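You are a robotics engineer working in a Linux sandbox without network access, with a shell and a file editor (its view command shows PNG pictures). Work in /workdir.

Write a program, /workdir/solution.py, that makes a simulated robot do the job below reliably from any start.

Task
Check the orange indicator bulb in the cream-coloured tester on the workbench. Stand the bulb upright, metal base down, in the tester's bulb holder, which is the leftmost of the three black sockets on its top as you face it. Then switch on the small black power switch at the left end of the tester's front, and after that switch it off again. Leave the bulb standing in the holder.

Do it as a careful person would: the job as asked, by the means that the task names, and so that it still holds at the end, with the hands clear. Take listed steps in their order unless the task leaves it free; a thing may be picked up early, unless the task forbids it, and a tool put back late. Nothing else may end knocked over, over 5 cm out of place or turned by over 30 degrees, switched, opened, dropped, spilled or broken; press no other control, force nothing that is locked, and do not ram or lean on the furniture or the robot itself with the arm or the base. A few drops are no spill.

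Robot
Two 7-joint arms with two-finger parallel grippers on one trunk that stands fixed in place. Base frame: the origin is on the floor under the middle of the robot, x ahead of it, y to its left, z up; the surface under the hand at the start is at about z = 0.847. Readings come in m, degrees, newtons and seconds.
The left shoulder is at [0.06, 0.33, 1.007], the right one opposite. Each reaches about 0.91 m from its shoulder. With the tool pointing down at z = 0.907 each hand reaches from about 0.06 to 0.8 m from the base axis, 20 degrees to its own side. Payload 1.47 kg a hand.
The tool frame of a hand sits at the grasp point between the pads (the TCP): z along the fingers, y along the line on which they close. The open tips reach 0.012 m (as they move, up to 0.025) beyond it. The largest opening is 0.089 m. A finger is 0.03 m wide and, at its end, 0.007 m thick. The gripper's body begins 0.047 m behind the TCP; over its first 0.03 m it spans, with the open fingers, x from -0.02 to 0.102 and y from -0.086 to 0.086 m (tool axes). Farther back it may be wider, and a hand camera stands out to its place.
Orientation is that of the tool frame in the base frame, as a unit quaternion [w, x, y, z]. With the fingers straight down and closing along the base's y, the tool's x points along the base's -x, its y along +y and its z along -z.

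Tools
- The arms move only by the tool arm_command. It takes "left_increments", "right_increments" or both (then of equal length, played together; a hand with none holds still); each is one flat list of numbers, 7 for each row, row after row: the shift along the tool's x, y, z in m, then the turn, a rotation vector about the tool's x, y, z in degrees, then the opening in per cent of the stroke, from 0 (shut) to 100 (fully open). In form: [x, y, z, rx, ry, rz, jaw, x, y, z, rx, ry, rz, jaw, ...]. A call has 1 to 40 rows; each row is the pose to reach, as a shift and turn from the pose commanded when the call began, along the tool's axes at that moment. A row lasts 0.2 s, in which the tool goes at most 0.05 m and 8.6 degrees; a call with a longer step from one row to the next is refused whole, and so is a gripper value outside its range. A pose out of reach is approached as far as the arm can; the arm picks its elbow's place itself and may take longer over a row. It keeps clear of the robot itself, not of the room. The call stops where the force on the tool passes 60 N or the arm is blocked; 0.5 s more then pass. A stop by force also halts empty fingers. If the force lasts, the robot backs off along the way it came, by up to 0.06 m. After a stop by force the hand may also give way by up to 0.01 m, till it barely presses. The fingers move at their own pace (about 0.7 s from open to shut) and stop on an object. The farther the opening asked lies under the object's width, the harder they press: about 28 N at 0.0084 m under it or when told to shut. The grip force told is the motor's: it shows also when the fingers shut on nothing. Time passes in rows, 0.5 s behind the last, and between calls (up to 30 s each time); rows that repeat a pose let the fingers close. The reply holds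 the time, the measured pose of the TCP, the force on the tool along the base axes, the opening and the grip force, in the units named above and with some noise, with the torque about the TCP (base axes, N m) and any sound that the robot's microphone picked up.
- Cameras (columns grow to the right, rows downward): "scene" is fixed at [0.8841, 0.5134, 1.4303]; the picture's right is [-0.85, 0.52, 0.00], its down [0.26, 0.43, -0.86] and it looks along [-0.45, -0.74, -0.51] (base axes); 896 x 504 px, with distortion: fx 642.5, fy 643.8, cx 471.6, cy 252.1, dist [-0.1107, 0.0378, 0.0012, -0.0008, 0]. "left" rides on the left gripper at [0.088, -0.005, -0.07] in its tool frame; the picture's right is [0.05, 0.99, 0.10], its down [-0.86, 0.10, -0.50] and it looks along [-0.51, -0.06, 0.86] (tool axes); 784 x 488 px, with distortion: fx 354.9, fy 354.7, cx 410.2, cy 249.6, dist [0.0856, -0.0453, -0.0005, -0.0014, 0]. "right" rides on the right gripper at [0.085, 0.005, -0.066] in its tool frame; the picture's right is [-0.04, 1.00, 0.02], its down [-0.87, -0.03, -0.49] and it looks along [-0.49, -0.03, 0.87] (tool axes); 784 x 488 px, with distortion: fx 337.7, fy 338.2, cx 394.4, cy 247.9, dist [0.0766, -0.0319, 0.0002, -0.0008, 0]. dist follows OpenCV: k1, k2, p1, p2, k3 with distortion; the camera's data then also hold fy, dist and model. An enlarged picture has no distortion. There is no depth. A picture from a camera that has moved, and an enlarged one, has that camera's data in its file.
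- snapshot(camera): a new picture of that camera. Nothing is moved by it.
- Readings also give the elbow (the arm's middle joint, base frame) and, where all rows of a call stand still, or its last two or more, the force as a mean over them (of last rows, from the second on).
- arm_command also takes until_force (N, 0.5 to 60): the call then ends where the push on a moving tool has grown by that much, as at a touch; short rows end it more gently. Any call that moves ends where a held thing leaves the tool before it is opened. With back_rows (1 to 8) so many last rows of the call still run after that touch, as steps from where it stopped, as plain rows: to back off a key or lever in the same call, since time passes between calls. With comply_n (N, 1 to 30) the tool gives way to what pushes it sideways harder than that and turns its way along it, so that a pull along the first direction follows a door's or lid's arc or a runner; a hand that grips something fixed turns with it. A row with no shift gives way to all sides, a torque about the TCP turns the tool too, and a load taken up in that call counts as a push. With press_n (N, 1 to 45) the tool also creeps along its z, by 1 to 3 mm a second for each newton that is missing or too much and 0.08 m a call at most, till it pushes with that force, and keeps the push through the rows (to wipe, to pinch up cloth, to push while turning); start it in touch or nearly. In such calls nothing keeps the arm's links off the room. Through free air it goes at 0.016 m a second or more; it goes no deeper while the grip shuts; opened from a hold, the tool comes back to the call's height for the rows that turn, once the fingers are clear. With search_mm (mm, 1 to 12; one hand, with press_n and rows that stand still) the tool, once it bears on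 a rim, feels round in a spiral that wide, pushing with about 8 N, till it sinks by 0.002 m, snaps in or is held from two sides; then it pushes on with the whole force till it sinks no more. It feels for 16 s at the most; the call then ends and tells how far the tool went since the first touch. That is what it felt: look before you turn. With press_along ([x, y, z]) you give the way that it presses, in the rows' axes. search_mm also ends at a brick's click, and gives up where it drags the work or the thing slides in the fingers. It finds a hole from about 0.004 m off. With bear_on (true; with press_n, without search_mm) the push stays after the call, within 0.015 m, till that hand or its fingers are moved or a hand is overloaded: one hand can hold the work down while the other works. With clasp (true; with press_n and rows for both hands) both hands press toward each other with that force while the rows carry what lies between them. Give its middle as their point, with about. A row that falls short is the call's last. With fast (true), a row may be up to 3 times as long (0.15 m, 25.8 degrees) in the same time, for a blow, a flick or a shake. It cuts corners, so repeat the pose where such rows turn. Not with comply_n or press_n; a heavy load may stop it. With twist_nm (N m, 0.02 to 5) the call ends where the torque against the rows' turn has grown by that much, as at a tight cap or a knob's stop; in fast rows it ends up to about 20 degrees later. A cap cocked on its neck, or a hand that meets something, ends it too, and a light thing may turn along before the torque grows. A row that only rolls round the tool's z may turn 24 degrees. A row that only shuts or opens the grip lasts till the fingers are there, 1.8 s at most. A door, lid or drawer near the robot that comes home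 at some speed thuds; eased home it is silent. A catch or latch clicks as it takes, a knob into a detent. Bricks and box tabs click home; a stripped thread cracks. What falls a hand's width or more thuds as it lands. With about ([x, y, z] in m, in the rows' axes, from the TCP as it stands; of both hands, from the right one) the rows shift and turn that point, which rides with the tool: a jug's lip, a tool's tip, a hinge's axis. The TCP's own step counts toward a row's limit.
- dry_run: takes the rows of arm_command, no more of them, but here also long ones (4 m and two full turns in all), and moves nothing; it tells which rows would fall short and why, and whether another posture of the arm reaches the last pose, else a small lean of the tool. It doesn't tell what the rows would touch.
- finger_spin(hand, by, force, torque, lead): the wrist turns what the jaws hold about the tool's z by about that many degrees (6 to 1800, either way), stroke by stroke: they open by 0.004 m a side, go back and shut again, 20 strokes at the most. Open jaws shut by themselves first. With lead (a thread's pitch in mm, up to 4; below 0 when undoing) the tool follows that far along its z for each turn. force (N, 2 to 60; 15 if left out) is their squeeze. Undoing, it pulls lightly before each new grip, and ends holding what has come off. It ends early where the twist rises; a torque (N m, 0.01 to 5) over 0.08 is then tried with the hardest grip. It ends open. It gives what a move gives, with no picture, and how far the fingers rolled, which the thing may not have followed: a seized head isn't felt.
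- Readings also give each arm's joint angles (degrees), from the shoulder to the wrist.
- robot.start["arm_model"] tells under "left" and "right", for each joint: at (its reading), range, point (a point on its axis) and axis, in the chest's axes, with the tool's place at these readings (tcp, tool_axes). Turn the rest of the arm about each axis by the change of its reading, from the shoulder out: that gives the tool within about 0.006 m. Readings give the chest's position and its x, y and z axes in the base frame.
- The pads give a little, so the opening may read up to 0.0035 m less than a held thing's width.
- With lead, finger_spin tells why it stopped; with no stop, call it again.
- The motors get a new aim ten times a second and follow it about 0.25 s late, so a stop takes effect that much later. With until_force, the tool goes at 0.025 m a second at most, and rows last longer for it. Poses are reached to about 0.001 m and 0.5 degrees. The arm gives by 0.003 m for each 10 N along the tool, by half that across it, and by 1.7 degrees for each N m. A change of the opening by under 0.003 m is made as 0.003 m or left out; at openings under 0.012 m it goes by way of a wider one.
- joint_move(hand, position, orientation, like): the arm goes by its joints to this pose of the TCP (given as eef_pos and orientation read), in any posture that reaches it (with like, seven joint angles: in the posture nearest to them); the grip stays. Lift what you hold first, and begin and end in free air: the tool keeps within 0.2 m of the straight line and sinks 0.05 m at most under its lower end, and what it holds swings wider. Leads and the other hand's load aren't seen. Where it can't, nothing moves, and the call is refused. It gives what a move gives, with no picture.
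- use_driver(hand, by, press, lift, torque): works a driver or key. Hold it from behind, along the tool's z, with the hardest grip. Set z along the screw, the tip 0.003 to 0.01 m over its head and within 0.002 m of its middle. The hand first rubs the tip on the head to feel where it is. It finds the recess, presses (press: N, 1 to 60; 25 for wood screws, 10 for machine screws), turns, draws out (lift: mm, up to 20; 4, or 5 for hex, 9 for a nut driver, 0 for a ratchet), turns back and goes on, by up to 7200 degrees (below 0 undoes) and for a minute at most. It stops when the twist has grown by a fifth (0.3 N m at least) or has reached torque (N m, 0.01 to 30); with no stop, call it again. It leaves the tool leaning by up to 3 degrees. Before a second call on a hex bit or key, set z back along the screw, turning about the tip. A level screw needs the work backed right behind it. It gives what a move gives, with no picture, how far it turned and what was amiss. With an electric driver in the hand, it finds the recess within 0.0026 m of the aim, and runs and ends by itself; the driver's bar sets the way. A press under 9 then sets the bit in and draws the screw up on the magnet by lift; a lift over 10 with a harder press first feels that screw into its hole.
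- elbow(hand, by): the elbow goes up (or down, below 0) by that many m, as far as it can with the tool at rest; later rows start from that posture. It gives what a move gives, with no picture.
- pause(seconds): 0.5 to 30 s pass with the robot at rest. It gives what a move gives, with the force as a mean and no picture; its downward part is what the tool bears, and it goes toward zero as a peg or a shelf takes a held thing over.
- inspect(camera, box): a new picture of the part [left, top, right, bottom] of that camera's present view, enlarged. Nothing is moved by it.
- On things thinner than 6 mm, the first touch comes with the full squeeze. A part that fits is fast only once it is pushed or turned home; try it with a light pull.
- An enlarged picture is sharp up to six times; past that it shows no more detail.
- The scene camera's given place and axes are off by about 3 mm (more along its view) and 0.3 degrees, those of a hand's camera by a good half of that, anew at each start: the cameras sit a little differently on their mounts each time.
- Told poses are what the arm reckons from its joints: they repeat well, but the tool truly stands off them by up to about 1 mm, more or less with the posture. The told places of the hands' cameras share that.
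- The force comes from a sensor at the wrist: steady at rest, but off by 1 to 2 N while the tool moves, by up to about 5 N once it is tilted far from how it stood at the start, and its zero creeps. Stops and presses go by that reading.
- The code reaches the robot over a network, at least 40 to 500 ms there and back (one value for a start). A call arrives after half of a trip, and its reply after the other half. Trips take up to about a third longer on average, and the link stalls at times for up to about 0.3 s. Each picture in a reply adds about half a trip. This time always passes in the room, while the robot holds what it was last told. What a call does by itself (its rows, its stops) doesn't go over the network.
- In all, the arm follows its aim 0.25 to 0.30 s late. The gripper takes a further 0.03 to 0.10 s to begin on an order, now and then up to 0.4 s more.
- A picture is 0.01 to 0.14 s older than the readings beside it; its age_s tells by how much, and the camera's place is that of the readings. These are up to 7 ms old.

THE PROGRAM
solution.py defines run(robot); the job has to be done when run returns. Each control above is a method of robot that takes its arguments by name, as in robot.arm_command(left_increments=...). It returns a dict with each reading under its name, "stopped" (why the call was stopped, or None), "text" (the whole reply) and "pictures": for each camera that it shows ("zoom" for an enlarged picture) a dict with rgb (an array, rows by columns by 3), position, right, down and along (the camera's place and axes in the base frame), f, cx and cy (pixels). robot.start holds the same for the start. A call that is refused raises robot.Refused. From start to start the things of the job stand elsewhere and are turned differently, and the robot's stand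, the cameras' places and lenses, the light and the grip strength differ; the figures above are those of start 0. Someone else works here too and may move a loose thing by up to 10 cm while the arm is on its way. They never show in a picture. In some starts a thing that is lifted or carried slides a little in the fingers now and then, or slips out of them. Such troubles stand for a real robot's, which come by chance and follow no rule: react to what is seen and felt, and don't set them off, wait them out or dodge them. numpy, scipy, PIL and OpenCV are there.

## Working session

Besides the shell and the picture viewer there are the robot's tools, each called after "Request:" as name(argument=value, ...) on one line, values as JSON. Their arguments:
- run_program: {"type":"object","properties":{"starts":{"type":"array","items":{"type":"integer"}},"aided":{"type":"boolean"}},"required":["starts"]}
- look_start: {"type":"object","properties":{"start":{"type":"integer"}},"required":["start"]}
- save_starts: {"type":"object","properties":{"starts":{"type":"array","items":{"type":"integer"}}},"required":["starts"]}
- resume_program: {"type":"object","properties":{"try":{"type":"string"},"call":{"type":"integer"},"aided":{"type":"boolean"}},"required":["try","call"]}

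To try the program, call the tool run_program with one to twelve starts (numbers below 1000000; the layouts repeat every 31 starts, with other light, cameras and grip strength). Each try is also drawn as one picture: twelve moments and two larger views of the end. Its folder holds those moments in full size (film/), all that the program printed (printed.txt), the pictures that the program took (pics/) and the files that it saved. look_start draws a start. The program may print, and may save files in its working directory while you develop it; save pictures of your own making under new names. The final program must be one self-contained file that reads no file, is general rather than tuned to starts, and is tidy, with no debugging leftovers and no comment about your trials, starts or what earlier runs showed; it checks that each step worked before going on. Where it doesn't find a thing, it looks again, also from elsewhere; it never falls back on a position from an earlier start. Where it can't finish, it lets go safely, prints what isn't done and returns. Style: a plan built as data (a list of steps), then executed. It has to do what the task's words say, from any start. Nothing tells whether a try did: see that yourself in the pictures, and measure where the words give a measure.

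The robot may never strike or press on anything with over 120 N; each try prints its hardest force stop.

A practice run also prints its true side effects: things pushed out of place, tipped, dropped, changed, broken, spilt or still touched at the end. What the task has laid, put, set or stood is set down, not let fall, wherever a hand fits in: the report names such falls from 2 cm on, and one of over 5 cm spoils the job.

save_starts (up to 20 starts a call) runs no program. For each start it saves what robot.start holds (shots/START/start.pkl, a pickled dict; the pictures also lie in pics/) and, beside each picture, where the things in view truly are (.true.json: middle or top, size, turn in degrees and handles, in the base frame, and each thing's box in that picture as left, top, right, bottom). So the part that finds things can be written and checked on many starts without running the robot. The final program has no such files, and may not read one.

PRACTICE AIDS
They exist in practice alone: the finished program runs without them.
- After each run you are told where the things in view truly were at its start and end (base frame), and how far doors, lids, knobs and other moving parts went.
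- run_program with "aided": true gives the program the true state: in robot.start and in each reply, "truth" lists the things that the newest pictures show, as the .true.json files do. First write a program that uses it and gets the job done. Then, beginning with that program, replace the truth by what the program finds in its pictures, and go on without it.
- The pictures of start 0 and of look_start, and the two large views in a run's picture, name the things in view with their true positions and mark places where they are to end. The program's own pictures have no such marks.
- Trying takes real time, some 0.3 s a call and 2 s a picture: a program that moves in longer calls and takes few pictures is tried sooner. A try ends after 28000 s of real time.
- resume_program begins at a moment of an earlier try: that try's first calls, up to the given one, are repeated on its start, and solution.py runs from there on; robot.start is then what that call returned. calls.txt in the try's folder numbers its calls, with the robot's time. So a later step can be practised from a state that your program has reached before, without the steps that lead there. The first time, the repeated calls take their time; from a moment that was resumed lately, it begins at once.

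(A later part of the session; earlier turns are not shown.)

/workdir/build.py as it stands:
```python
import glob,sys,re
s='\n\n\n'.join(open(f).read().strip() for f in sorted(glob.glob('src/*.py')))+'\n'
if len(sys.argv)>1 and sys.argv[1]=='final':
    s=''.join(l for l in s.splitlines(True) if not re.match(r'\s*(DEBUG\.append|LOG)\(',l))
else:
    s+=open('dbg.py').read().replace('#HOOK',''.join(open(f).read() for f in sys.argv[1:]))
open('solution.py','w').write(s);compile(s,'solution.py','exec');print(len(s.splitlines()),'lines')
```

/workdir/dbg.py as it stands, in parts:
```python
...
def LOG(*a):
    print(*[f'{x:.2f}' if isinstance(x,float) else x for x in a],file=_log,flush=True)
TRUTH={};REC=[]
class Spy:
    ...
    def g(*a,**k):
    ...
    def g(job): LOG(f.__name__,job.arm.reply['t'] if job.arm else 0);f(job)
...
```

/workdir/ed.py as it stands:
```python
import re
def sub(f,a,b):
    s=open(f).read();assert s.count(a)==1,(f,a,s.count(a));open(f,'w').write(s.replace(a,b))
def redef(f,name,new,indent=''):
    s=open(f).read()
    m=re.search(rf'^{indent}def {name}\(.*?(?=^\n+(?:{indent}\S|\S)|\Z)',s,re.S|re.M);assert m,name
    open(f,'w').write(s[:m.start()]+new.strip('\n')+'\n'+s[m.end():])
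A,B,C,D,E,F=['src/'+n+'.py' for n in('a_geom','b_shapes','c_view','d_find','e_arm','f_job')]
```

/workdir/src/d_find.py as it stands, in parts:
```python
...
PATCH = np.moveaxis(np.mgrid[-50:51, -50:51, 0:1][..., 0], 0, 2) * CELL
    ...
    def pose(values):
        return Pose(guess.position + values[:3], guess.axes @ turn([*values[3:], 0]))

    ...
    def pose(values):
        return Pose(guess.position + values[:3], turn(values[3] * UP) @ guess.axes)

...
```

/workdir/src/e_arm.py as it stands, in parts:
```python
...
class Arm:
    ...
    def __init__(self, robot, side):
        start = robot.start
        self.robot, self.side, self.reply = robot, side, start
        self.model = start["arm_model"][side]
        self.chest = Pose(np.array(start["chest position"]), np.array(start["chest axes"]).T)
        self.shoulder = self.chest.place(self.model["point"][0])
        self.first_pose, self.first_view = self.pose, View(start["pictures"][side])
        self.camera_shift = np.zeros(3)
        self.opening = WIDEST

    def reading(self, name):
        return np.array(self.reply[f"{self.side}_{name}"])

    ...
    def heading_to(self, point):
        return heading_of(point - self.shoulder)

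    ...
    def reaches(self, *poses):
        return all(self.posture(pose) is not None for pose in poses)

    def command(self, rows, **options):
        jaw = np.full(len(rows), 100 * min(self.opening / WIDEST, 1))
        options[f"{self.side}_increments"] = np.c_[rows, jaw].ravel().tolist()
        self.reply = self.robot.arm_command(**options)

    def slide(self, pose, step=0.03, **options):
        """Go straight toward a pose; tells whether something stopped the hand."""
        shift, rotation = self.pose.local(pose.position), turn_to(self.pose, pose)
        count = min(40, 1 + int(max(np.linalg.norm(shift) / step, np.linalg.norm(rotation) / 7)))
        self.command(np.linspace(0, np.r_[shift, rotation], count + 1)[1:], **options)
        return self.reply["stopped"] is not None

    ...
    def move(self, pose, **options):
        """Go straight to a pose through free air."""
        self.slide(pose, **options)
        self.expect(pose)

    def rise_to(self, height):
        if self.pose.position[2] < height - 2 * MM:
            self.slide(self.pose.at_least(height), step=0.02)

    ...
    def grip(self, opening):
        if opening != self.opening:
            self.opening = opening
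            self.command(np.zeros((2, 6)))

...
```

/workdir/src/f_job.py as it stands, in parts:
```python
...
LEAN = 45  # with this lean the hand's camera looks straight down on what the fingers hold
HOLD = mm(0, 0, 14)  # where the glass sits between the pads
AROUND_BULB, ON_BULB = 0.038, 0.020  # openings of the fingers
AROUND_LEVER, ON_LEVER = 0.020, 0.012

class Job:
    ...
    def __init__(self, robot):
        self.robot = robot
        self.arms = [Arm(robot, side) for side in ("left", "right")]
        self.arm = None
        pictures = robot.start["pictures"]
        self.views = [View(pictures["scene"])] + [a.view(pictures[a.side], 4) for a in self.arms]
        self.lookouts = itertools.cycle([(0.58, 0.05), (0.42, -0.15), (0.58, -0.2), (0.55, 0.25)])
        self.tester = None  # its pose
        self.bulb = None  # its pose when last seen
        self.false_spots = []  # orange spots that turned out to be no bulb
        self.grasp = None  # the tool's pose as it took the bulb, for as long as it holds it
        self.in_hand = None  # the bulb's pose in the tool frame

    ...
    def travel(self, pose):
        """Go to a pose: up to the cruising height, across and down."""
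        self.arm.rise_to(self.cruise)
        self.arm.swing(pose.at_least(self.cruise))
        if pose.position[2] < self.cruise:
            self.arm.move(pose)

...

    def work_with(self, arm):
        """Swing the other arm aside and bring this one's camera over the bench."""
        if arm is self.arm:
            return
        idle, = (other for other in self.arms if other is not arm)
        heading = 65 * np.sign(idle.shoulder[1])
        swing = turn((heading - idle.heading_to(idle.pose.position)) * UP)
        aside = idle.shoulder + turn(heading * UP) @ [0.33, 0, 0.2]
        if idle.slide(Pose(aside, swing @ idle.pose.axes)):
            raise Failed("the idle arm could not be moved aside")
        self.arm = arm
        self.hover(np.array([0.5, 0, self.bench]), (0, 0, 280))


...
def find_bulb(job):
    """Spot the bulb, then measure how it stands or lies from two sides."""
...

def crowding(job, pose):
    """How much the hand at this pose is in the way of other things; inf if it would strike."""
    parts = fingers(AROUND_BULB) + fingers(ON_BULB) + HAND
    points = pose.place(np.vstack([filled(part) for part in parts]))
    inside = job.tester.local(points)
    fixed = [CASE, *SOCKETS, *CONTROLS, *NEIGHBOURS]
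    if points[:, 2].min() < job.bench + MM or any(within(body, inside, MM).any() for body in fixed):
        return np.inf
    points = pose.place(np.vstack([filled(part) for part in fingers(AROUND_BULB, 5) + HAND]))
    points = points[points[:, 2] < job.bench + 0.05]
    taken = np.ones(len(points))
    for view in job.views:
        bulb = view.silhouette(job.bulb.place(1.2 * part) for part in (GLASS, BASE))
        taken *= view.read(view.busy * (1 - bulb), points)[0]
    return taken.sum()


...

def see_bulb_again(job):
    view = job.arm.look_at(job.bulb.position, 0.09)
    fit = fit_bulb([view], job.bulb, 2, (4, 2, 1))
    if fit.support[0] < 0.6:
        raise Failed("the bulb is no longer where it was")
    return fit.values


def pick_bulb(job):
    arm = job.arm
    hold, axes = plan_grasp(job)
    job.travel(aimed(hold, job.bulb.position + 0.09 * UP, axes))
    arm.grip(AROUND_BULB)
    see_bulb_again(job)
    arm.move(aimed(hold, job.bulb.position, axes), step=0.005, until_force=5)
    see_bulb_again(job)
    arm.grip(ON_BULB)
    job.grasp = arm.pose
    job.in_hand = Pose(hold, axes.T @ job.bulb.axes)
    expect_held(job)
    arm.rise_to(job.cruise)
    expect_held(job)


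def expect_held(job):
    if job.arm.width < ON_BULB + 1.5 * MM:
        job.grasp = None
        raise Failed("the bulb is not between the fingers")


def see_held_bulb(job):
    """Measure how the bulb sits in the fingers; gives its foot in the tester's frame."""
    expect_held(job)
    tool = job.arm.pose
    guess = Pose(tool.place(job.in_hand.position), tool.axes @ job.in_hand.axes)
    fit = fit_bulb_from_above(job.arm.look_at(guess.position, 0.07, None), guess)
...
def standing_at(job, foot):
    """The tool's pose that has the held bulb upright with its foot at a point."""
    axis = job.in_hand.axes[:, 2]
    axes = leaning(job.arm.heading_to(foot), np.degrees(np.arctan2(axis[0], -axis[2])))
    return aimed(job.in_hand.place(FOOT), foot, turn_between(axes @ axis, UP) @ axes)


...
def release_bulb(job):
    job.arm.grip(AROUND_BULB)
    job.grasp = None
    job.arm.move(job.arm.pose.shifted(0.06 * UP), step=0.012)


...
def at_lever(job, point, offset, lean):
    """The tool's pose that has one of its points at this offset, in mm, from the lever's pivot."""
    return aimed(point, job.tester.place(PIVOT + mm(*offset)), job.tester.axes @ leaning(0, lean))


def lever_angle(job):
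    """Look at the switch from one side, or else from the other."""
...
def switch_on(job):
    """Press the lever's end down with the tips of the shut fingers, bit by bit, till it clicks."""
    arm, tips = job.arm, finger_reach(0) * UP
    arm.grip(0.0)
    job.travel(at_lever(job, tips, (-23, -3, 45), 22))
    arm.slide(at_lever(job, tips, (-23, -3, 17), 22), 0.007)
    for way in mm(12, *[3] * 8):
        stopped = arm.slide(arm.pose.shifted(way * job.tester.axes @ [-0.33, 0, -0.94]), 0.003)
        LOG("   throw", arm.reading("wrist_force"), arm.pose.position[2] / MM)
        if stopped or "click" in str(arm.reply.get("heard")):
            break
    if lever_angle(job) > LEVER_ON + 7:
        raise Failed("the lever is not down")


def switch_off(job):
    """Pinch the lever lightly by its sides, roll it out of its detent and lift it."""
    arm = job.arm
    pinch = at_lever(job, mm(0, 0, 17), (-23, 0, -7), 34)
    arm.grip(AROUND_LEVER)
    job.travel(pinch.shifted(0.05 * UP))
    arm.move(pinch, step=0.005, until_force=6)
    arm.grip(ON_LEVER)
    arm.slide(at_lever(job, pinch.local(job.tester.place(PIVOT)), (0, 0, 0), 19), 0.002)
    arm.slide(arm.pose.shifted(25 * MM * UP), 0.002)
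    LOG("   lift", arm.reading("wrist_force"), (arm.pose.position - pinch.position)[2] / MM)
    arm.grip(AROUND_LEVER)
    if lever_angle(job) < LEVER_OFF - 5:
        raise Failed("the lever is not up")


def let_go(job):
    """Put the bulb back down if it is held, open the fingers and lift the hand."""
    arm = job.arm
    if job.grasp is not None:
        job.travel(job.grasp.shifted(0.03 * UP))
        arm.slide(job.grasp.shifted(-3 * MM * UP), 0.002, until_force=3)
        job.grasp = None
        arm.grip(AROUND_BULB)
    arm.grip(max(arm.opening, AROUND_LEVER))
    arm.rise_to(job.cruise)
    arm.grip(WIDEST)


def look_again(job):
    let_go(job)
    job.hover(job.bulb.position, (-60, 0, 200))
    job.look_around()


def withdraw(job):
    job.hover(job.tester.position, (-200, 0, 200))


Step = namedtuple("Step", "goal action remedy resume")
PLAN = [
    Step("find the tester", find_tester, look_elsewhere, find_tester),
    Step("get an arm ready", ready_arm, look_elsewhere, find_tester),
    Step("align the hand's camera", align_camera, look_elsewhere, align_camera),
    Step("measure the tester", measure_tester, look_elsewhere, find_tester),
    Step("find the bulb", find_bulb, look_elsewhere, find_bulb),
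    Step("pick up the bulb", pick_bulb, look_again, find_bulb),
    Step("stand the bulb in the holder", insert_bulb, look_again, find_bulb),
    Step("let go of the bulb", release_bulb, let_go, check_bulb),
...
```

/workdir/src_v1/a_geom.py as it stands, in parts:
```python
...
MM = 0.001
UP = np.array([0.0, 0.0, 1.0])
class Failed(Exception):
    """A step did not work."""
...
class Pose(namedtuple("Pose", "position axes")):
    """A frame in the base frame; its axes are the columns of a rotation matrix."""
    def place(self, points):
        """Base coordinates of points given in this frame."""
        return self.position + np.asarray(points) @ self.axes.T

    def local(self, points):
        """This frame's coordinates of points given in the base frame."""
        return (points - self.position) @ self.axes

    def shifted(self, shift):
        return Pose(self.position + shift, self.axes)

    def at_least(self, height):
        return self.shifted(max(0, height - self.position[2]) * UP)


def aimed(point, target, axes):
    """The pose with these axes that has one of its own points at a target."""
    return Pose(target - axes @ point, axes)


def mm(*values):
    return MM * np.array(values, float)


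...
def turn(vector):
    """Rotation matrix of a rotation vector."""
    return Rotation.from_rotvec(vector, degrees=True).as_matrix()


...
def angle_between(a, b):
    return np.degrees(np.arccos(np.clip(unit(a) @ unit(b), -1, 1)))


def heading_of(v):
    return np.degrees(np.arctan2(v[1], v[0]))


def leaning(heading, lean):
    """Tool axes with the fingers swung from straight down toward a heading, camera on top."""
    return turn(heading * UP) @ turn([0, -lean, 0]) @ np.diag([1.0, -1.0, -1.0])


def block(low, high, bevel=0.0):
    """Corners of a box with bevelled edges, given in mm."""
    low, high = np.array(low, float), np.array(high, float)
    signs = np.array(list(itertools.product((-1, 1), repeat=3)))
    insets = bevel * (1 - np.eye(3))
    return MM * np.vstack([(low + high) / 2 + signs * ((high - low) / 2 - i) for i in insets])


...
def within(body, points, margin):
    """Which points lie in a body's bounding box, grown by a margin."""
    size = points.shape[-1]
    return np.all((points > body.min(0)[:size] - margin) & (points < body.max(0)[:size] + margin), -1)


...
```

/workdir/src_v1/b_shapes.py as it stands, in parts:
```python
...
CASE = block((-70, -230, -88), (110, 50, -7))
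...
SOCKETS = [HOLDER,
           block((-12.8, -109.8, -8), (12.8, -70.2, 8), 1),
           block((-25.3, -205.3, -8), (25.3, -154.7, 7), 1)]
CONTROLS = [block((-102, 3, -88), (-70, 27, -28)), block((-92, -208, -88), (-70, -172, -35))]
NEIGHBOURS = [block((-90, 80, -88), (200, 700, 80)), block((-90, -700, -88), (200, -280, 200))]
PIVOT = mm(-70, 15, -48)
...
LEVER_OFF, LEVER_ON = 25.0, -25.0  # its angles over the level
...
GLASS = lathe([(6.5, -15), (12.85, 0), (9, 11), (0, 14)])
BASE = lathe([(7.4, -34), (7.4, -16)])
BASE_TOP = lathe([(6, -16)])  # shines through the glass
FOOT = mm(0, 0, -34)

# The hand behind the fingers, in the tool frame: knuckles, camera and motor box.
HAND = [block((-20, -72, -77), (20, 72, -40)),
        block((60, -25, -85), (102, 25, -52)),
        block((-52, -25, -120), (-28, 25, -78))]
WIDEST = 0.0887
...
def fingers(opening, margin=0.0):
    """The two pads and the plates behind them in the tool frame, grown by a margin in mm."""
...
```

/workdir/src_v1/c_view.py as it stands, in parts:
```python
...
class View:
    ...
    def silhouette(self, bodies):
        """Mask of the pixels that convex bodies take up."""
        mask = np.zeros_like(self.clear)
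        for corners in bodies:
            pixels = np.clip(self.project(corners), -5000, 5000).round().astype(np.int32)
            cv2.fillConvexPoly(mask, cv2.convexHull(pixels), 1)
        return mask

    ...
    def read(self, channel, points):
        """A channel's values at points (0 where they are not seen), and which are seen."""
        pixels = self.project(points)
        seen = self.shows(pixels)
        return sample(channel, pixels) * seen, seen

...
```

View /workdir/pics/a.png

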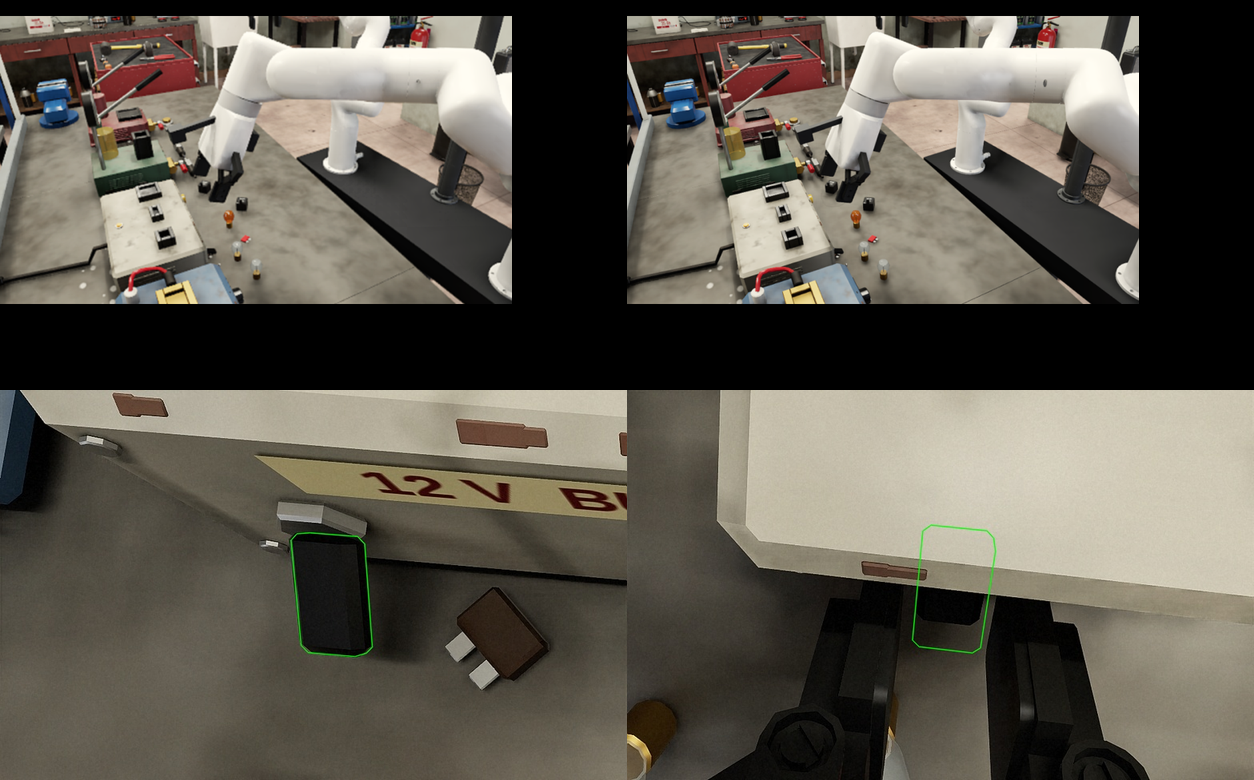

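```bash
cd /workdir && python - <<'EOF'
from ed import *
redef(F,'switch_off','''
def switch_off(job):
    """Pinch the lever by its sides, roll it out of its detent and lift it, till it clicks.

    The roll is short, as the bulb stands behind the hand and other things before it.
    For the rest of the way the grip is eased, so that the lever turns between the pads.
    """
    arm = job.arm
    arm.grip(AROUND_LEVER)
    pinches = [at_lever(job, mm(0, 0, 17), (-23, 0, -12), lean) for lean in (33, 33, 38, 43)]
    job.travel(pinches[0].shifted(0.05 * UP))
    for pinch in pinches:
        rolled = at_lever(job, pinch.local(job.tester.place(PIVOT)), (0, 0, 0), 16)
        arm.move(pinch, step=0.005, until_force=6)
        arm.sounds = ""
        arm.grip(0.0)
        arm.slide(arm.pose.shifted(8 * MM * UP), 0.004)
        LOG("   lift", arm.reading("wrist_force"), (arm.pose.position - pinch.position)[2] / MM)
        arm.slide(rolled, 0.002)
        LOG("   lift", arm.reading("wrist_force"), (arm.pose.position - rolled.position)[2] / MM)
        arm.grip(ON_LEVER)
        arm.slide(arm.pose.shifted(15 * MM * UP), 0.002)
        LOG("   lift", arm.reading("wrist_force"), (arm.pose.position - rolled.position)[2] / MM, arm.reading("grasp_force"))
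        arm.grip(AROUND_LEVER)
        if "click" in arm.sounds:
            break
    if lever_angle(job) < LEVER_OFF - 5:
        raise Failed("the lever is not up")
''')
sub(F,'0.020, 0.012','0.020, 0.013')
sub(E,'''        self.reply = self.robot.arm_command(**options)
''','''        self.reply = self.robot.arm_command(**options)
        self.sounds += str(self.reply.get("heard", ""))
''')
sub(E,'''        self.opening = WIDEST
''','''        self.opening = WIDEST
        self.sounds = ""
''')
sub(F,'''    for way in mm(12, *[3] * 8):''','''    arm.sounds = ""
    for way in mm(12, *[3] * 8):''')
sub(F,'''"click" in str(arm.reply.get("heard"))''','''"click" in arm.sounds''')
EOF
cat > sw.sh <<'E'
for d in $(ls -d runs/$1_start* | sort -V); do echo "$d: $(sed -n '/^switch_on/,$p' $d/log.txt | grep -E 'throw|lift|fit_lever|\*' | cut -c1-70| sed -E 's/ +/ /g; s/\* arm_command [0-9.]+//; s/fit_lever ([-0-9.]+) [0-9.]+/=> \1/; s/throw \[ ?[-0-9.]+ [-0-9.]+ ([-0-9.]+) ?\] [0-9.]+/\1/; s/lift//' | head -24 | tr -d '\n')"; done
E
chmod +x sw.sh; echo 'PLAN=PLAN[:4]+PLAN[9:11];SETBACKS_ALLOWED=2' > h3.py; python build.py h3.py
```

```text
1038 lines
```

Request:
run_program(starts=[39,36,38], aided=true)

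```text
start 39: the program ran to its end; ended at 76 s after 46 calls; force stops 0; side effects: none; picture: runs/017_start39/film.png
truly, at the start (base frame, m): indicator bulb middle [0.615, -0.021, 0.865], turned 23.0 degrees; bulb holder top [0.762, 0.05, 0.929], turned -83.0 degrees; tester power switch middle [0.677, 0.055, 0.887], turned to 0.0 degrees (shut 0.0, open 50.0); relay middle [0.577, -0.077, 0.854], turned -124.0 degrees; relay middle [0.618, -0.217, 0.854], turned -100.0 degrees; scorched fuse middle [0.636, -0.057, 0.844], turned 58.0 degrees; tail light bulb middle [0.623, 0.079, 0.865], turned -40.0 degrees; fuse middle [0.643, 0.036, 0.844], turned 103.0 degrees; continuity test button middle [0.706, -0.148, 0.876], slid to -0.0 (shut 0.0, open 0.006); tail light bulb middle [0.623, 0.126, 0.865], turned -23.0 degrees; main bench second drawer middle [0.473, -0.096, 0.708], slid to 0.0 (shut 0.0, open 0.34)
truly, at the end (base frame, m): indicator bulb middle [0.615, -0.021, 0.865], turned 23.0 degrees; bulb holder top [0.762, 0.05, 0.929], turned -83.0 degrees; tester power switch middle [0.677, 0.055, 0.887], turned to 0.0 degrees (shut 0.0, open 50.0); relay middle [0.577, -0.077, 0.854], turned -124.0 degrees; scorched fuse middle [0.636, -0.057, 0.844], turned 58.0 degrees; continuity test button middle [0.706, -0.148, 0.876], slid to -0.0 (shut 0.0, open 0.006); fuse middle [0.643, 0.036, 0.844], turned 103.0 degrees; relay middle [0.618, -0.217, 0.854], turned -100.0 degrees; tail light bulb middle [0.623, 0.079, 0.865], turned -40.0 degrees; tail light bulb middle [0.623, 0.126, 0.865], turned -23.0 degrees; injector tester bleed valve middle [0.684, -0.317, 0.873], turned to 90.0 degrees (shut 0.0, open 90.0); diesel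 injector middle [0.661, -0.333, 0.853], turned 7.0 degrees; chamber pressure dial middle [0.66, 0.199, 0.889], turned to 0.0 degrees (shut 0.0, open 180.0); diesel injector middle [0.676, -0.462, 0.853], turned 7.0 degrees; injector tester lever middle [0.795, -0.462, 1.063], turned to -0.0 degrees (shut 0.0, open 35.0)
truly, parts that move: tester power switch turns from 0 (shut) to 50 (open) degrees: 0 at the start, 0 to 50 on the way, 0 at the end; continuity test button slides from 0 (shut) to 6 (open) mm: -0 at the start, -0 to -0 on the way, -0 at the end; main bench second drawer slides from 0 (shut) to 340 (open) mm: 0 at the start, 0 to 0 on the way, 0 at the end; chamber pressure dial turns from 0 (shut) to 180 (open) degrees: 0 at the start, 0 to 0 on the way, 0 at the end; spark test button slides from 0 (shut) to 6 (open) mm: -0 at the start, -0 to -0 on the way, -0 at the end; injector tester bleed valve turns from 0 (shut) to 90 (open) degrees: 90 at the start, 90 to 90 on the way, 90 at the end; injector tester lever turns from 0 (shut) to 35 (open) degrees: -0 at the start, -0 to -0 on the way, -0 at the end
Done: the bulb stands in the holder; the tester was switched on and off.

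start 36: the program ran to its end; ended at 74 s after 45 calls; force stops 0; side effects: none; picture: runs/017_start36/film.png
truly, at the start (base frame, m): indicator bulb middle [0.338, -0.332, 0.871], turned -97.0 degrees; bulb holder top [0.712, -0.174, 0.936], turned -97.0 degrees; tester power switch middle [0.63, -0.149, 0.894], turned to 0.0 degrees (shut 0.0, open 50.0); relay middle [0.569, -0.292, 0.862], turned -132.0 degrees; relay middle [0.579, -0.353, 0.862], turned 66.0 degrees; continuity test button middle [0.611, -0.354, 0.883], slid to -0.0 (shut 0.0, open 0.006); injector tester bleed valve middle [0.549, -0.512, 0.879], turned to 90.0 degrees (shut 0.0, open 90.0); tail light bulb middle [0.572, -0.123, 0.871], turned -63.0 degrees; diesel injector middle [0.523, -0.522, 0.86], turned -7.0 degrees; scorched fuse middle [0.618, -0.246, 0.85], turned 32.0 degrees; fuse middle [0.622, -0.194, 0.85], turned 142.0 degrees; tail light bulb middle [0.584, -0.068, 0.871], turned -97.0 degrees; main bench second drawer middle [0.397, -0.247, 0.715], slid to 0.0 (shut 0.0, open 0.34); chamber pressure dial middle [0.649, -0.006, 0.896], turned to 0.0 degrees (shut 0.0, open 180.0)
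truly, at the end (base frame, m): indicator bulb middle [0.338, -0.332, 0.871], turned -97.0 degrees; bulb holder top [0.712, -0.174, 0.936], turned -97.0 degrees; tester power switch middle [0.63, -0.149, 0.894], turned to 0.0 degrees (shut 0.0, open 50.0); relay middle [0.569, -0.292, 0.862], turned -132.0 degrees; scorched fuse middle [0.618, -0.246, 0.85], turned 32.0 degrees; continuity test button middle [0.611, -0.354, 0.883], slid to -0.0 (shut 0.0, open 0.006); relay middle [0.579, -0.353, 0.862], turned 66.0 degrees; fuse middle [0.622, -0.194, 0.85], turned 142.0 degrees; tail light bulb middle [0.572, -0.123, 0.871], turned -63.0 degrees; tail light bulb middle [0.584, -0.068, 0.871], turned -97.0 degrees; injector tester bleed valve middle [0.549, -0.512, 0.879], turned to 90.0 degrees (shut 0.0, open 90.0); chamber pressure dial middle [0.649, -0.006, 0.896], turned to 0.0 degrees (shut 0.0, open 180.0); diesel injector middle [0.523, -0.522, 0.86], turned -7.0 degrees; main bench second drawer middle [0.397, -0.247, 0.715], slid to 0.0 (shut 0.0, open 0.34); diesel injector middle [0.507, -0.651, 0.86], turned -7.0 degrees; injector tester lever middle [0.623, -0.679, 1.07], turned to -0.0 degrees (shut 0.0, open 35.0)
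truly, parts that move: tester power switch turns from 0 (shut) to 50 (open) degrees: 0 at the start, 0 to 50 on the way, 0 at the end; continuity test button slides from 0 (shut) to 6 (open) mm: -0 at the start, -0 to -0 on the way, -0 at the end; injector tester bleed valve turns from 0 (shut) to 90 (open) degrees: 90 at the start, 90 to 90 on the way, 90 at the end; main bench second drawer slides from 0 (shut) to 340 (open) mm: 0 at the start, 0 to 0 on the way, 0 at the end; chamber pressure dial turns from 0 (shut) to 180 (open) degrees: 0 at the start, 0 to 0 on the way, 0 at the end; injector tester lever turns from 0 (shut) to 35 (open) degrees: -0 at the start, -0 to -0 on the way, -0 at the end; spark test button slides from 0 (shut) to 6 (open) mm: -0 at the start, -0 to -0 on the way, -0 at the end
Done: the bulb stands in the holder; the tester was switched on and off.

start 38: the program ran to its end; ended at 82 s after 45 calls; force stops 0; side effects: none; picture: runs/017_start38/film.png
truly, at the start (base frame, m): indicator bulb middle [0.408, -0.184, 0.864], turned 84.0 degrees; bulb holder top [0.789, 0.138, 0.928], turned -86.0 degrees; tester power switch middle [0.704, 0.147, 0.887], turned to 0.0 degrees (shut 0.0, open 50.0); relay middle [0.585, -0.062, 0.855], turned -74.0 degrees; tail light bulb middle [0.643, 0.218, 0.864], turned -86.0 degrees; tail light bulb middle [0.657, 0.165, 0.864], turned -114.0 degrees; fuse middle [0.632, 0.121, 0.843], turned 97.0 degrees; scorched fuse middle [0.624, 0.05, 0.843], turned 132.0 degrees
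truly, at the end (base frame, m): indicator bulb middle [0.408, -0.184, 0.864], turned 84.0 degrees; bulb holder top [0.789, 0.138, 0.928], turned -86.0 degrees; tester power switch middle [0.704, 0.147, 0.887], turned to 0.0 degrees (shut 0.0, open 50.0); scorched fuse middle [0.624, 0.05, 0.843], turned 132.0 degrees; relay middle [0.703, -0.023, 0.855], turned -138.0 degrees; relay middle [0.585, -0.062, 0.855], turned -74.0 degrees; continuity test button middle [0.723, -0.057, 0.876], slid to -0.0 (shut 0.0, open 0.006); tail light bulb middle [0.656, 0.165, 0.864], turned -114.0 degrees; tail light bulb middle [0.643, 0.218, 0.864], turned -86.0 degrees; injector tester bleed valve middle [0.692, -0.224, 0.872], turned to 90.0 degrees (shut 0.0, open 90.0); diesel injector middle [0.668, -0.239, 0.853], turned 4.0 degrees; chamber pressure dial middle [0.696, 0.292, 0.889], turned to 0.0 degrees (shut 0.0, open 180.0); spark test button middle [0.691, 0.417, 0.891], slid to -0.0 (shut 0.0, open 0.006)
truly, parts that move: tester power switch turns from 0 (shut) to 50 (open) degrees: 0 at the start, 0 to 50 on the way, 0 at the end; continuity test button slides from 0 (shut) to 6 (open) mm: -0 at the start, -0 to -0 on the way, -0 at the end; chamber pressure dial turns from 0 (shut) to 180 (open) degrees: 0 at the start, 0 to 0 on the way, 0 at the end; main bench second drawer slides from 0 (shut) to 340 (open) mm: 0 at the start, 0 to 0 on the way, 0 at the end; injector tester bleed valve turns from 0 (shut) to 90 (open) degrees: 90 at the start, 90 to 90 on the way, 90 at the end; spark test button slides from 0 (shut) to 6 (open) mm: -0 at the start, -0 to -0 on the way, -0 at the end; injector tester lever turns from 0 (shut) to 35 (open) degrees: -0 at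 the start, -0 to -0 on the way, -0 at the end
Done: the bulb stands in the holder; the tester was switched on and off.
```

```bash
cd /workdir && ./sw.sh 017
```

```text
runs/017_start36:  7.3 6. 1.2  click 0. => -23.51 50.00  [ 3.9 -2.2 -8. ] -0.02  [ 2.9 -2.8 -12.9] -0.46  [ 0.1 -0.1 -0.2] 22.84 0.2  [ 1.3 -0.9 -12.5] 0.58  click  [ 1. -1. -14.2] 0.54  [ 1.7 1.9 -14.7] 13.04 16.0 => 26.57 0.00
runs/017_start38:  8. 10.9 10.3  click -0.2 => -24.36 50.00  [ 4.7 -1. -8.1] 0.30  [ 5.6 -0.7 -9.4] -0.04  [-0.1 0.2 -0.2] 22.96 0.0  [ 5.9 -2. -9.7] 0.30  click  [ 3.4 -1.9 -10.5] 0.96  [-2.3 0.2 -1.6] 19.36 16.5 => 26.07 0.00
runs/017_start39:  5.8 9.3 10.9 0.1  click -0.1 => -23.31 50.00  [ 4.7 -0.6 -9.3] 0.16  [ 5.8 -0.9 -11.4] -0.08  [ 0.2 -0.1 -0.6] 23.42 0.0  [ 4.3 -0.8 -8.6] 0.36  click  [ 4.1 1.6 -12.5] 0.62  [-0.7 3.1 -3.3] 19.52 2.0 => 26.21 0.00
```

```bash
cd /workdir
python - <<'EOF'
from ed import *
redef(F,'switch_off','''
def switch_off(job):
    """Pinch the lever by its sides and roll it up round its pivot, stroke by stroke.

    The strokes are short, as the bulb stands behind the hand and other things before it;
    they grow only if the lever keeps springing back.
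    """
    arm = job.arm
    for lean in (33, 33, 33, 38, 43):
        pinch = at_lever(job, mm(0, 0, 17), (-23, 0, -11), lean)
        arm.grip(AROUND_LEVER)
        job.travel(pinch.shifted(0.05 * UP))
        arm.move(pinch, step=0.005, until_force=6)
        arm.grip(0.0)
        arm.slide(arm.pose.shifted(8 * MM * UP), 0.004)
        arm.slide(at_lever(job, pinch.local(job.tester.place(PIVOT)), (0, 0, 0), 16), 0.002)
        LOG("   lift", arm.reading("wrist_force"))
        arm.grip(AROUND_LEVER)
        if lever_angle(job) > LEVER_OFF - 3:
            return
    raise Failed("the lever is not up")
''')
sub(F,'''AROUND_BULB, ON_BULB = 0.038, 0.020  # openings of the fingers
AROUND_LEVER, ON_LEVER = 0.020, 0.013''','''AROUND_BULB, AROUND_LEVER = 0.038, 0.020  # openings of the fingers

# hold: where the middle of the glass is in the tool frame; width: what the fingers close on.
Grasp = namedtuple("Grasp", "hold axes width")''')
sub(F,'''HOLD = mm(0, 0, 14)  # where the glass sits between the pads
''','')
sub(E,'''        self.sounds += str(self.reply.get("heard", ""))
''','')
sub(E,'''        self.sounds = ""
''','')
sub(F,'''    arm.sounds = ""
''','')
sub(F,'''"click" in arm.sounds''','''"click" in str(arm.reply.get("heard"))''')
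sub(B,'''FOOT = mm(0, 0, -34)
''','''FOOT = mm(0, 0, -34)
BULB_WIDTH, BULB_LENGTH = 0.026, 0.048
''')
sub(B,'''knuckles, camera and motor box.''','''knuckles, camera, motor box and body.''')
sub(B,'''        block((-52, -25, -120), (-28, 25, -78))]''','''        block((-52, -25, -120), (-28, 25, -78)),
        block((-35, -45, -220), (35, 45, -78))]''')
sub(B,'''NEIGHBOURS = [block((-90, 80, -88), (200, 700, 80)), block((-90, -700, -88), (200, -280, 200))]''',
'''NEIGHBOURS = [block((-90, 80, -88), (200, 700, 80)),  # the equipment on either side of it
              block((-90, -700, -88), (200, -280, 200)),
              block((-170, -540, 100), (-90, -485, 220))]''')
s=open(F).read()
a=s.index('def crowding');b=s.index('def see_bulb_again')
s=s[:a]+'''def clutter(job, points):
    """How many of these points may lie in things other than the bulb, by the last pictures."""
    taken = np.ones(len(points))
    for view in job.views:
        bulb = view.silhouette(job.bulb.place(1.2 * part) for part in (GLASS, BASE))
        taken *= 1 - view.read(1 - view.busy * (1 - bulb), points)[0]
    return taken.sum()


def crowding(job, grasp):
    """How much the hand at this grasp is in the way of other things; inf if it would strike."""
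    pose, opening = aimed(grasp.hold, job.bulb.position, grasp.axes), grasp.width + 0.012
    points = pose.place(filled(fingers(opening) + fingers(grasp.width) + HAND))
    inside = job.tester.local(points)
    fixed = [CASE, *SOCKETS, *CONTROLS, *NEIGHBOURS]
    if points[:, 2].min() < job.bench + MM or any(within(body, inside, MM).any() for body in fixed):
        return np.inf
    points = np.vstack([points, pose.place(filled(fingers(opening, 5)))])
    return clutter(job, points[points[:, 2] < job.bench + 0.05])


def grasps(job):
    """The ways to take the bulb, each with its drawback; by its ends only to move it aside."""
    axis = job.bulb.axes[:, 2]
    tilt, facing = angle_between(axis, UP), job.arm.heading_to(job.bulb.position)
    if tilt < 30:
        for swing, lean, off in itertools.product(range(-90, 91, 15), (25, 35, 45, 55), (0, 5)):
            yield (abs(swing) / 5 + abs(lean - LEAN) + 4 * off,
                   Grasp(mm(off, 0, 14 + off), leaning(facing + swing, lean), BULB_WIDTH))
        return
    for skew, lean, off in itertools.product((-15, 0, 15), range(48, 79, 6), (-7, 0, 7)):
        yield (2 * abs(skew) + abs(lean - 60) + 3 * abs(off),
               Grasp(mm(off, 0, 18.5), leaning(heading_of(axis) + skew, lean - tilt), BULB_WIDTH))
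    for side, lean, off in itertools.product((-1, 1), (0, 15, 30), (-10, -5, 0, 5, 10)):
        yield (80 + 2 * abs(off), Grasp(mm(off, 10 * side, 14),
                                        leaning(heading_of(axis) + 90 * side, lean), BULB_LENGTH))


def choose_grasp(job):
    """Of the least cramped grasps, take one that the arm reaches both here and at the holder."""
    rated = sorted(((cost + crowding(job, grasp), grasp) for cost, grasp in grasps(job)),
                   key=lambda pair: pair[0])
    LOG("   costs", [(round(min(c for c, g in rated if g.width == w), 0)) for w in {g.width for c, g in rated}])
    for grasp in (grasp for cost, grasp in rated if cost < rated[0][0] + 30):
        job.in_hand = Pose(grasp.hold, grasp.axes.T @ job.bulb.axes)
        poses = [aimed(grasp.hold, job.bulb.position, grasp.axes)]
        if grasp.width == BULB_WIDTH:
            poses.append(standing_at(job, job.tester.position))
        if job.arm.reaches(*(pose.at_least(job.cruise) for pose in poses), *poses):
            job.grasp = grasp
            LOG("grasp", crowding(job, grasp), grasp.hold / MM, grasp.width, "swing", (heading_of(grasp.axes[:, 1]) + 270 - job.arm.heading_to(job.bulb.position)) % 360 - 180, "lean", 90 - angle_between(grasp.axes[:, 0], UP))
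            return
    raise Failed("this arm has no way to take the bulb")


'''+s[b:]
open(F,'w').write(s)
redef(A,'filled','''
def filled(bodies):
    """Points about 6 mm apart that fill the bodies' bounding boxes."""
    def grid(low, high):
        lines = [np.linspace(a, b, 2 + int((b - a) / 0.006)) for a, b in zip(low, high)]
        return np.stack(np.meshgrid(*lines), -1).reshape(-1, 3)

    return np.vstack([grid(body.min(0), body.max(0)) for body in bodies])
''')
redef(F,'pick_bulb','''
def pick_bulb(job):
    arm, (hold, axes, width) = job.arm, job.grasp
    pose = aimed(hold, job.bulb.position, axes)
    job.travel(pose.shifted(0.09 * UP))
    arm.grip(width + 0.012)
    see_bulb_again(job)
    arm.move(pose, step=0.005, until_force=5)
    see_bulb_again(job)
    arm.grip(width - 0.006)
    job.taken_at = arm.pose
    expect_held(job)
    arm.rise_to(job.cruise)
    expect_held(job)
''')
redef(F,'expect_held','''
def expect_held(job):
    if job.arm.width < job.arm.opening + 1.5 * MM:
        job.taken_at = None
        raise Failed("the bulb is not between the fingers")


def check_hold(job):
    if job.grasp.width != BULB_WIDTH:
        raise Failed("there was room only to take it by its ends")
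''')
sub(F,'''        self.grasp = None  # the tool's pose as it took the bulb, for as long as it holds it
''','''        self.grasp = None  # the way chosen to take the bulb
        self.taken_at = None  # the tool's pose as it took the bulb, for as long as it holds it
''')
sub(F,'''    job.arm.grip(AROUND_BULB)
    job.grasp = None
''','''    job.arm.grip(AROUND_BULB)
    job.taken_at = None
''')
redef(F,'let_go','''
def let_go(job):
    """Put the bulb back down if it is held, open the fingers and lift the hand."""
    arm = job.arm
    if job.taken_at is not None:
        job.travel(job.taken_at.shifted(0.04 * UP))
        arm.slide(job.taken_at.shifted(-3 * MM * UP), 0.002, until_force=3)
        job.taken_at = None
        arm.grip(job.grasp.width + 0.012)
    arm.grip(max(arm.opening, AROUND_LEVER))
    arm.rise_to(job.cruise)
    arm.grip(WIDEST)
''')
sub(F,'''def withdraw(job):''','''def lay_aside(job):
    """Put the bulb down a little way off, where there is the most room around it."""
    around = PATCH[np.linalg.norm(PATCH, axis=2) < 0.05]
    shifts = (turn(heading * UP) @ [0.05, 0, 0] for heading in range(0, 360, 20))
    shift = min(shifts, key=lambda shift: clutter(job, job.bulb.position + shift + around))
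    job.bulb, job.taken_at = job.bulb.shifted(shift), job.taken_at.shifted(shift)
    look_again(job)


def change_arms(job):
    job.work_with(job.other_arm(job.arm))


def withdraw(job):''')
sub(F,'''        idle, = (other for other in self.arms if other is not arm)
''','''        idle = self.other_arm(arm)
''')
sub(F,'''    def work_with(self, arm):''','''    def other_arm(self, arm):
        return self.arms[1 - self.arms.index(arm)]

    def work_with(self, arm):''')
sub(F,'''    Step("pick up the bulb", pick_bulb, look_again, find_bulb),
''','''    Step("choose a grasp", choose_grasp, change_arms, align_camera),
    Step("pick up the bulb", pick_bulb, look_again, find_bulb),
    Step("hold the bulb by its sides", check_hold, lay_aside, find_bulb),
''')
sub(F,'''    return fit.values


def pick_bulb''','''

def pick_bulb''')
EOF
cat > h4.py <<'E'
# lay the bulb down first: place (holder frame, mm) and crown heading relative to the arm, by start
import json
def lay_down(job):
    key=str(int(round(TRUTH['bulb holder']['top'][0]*1000)))
    x,y,swing=CASES[key];arm=job.arm
    job.grasp=Grasp(mm(0,0,18),leaning(arm.heading_to(job.bulb.position)+ (45 if key=='745' else 0),60),BULB_WIDTH)
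    pick_bulb(job)
    p=job.tester.place(mm(x,y,-88+15+(81 if x>-70 else 0)))
    job.taken_at=aimed(mm(0,0,18),p,leaning(arm.heading_to(p)+swing,LAY.get(key,0)));job.bulb=Pose(p,np.eye(3));look_again(job)
CASES={'714':(-260,-60,0),'745':(-145,-240,60),'789':(-260,0,-100),'717':(-270,30,165)};LAY={}
PLAN.insert(5,Step('lay',lay_down,None,lay_down));PLAN.insert(6,PLAN[4]);PLAN[4]=PLAN[4]._replace(action=lambda job:job.bulb or find_bulb(job))
_once=[];_ld=lay_down
PLAN[5]=PLAN[5]._replace(action=lambda job:_once or (_once.append(1),_ld(job)),resume=PLAN[6].action,remedy=look_again)
E
python build.py h4.py
```

```text
1087 lines
```

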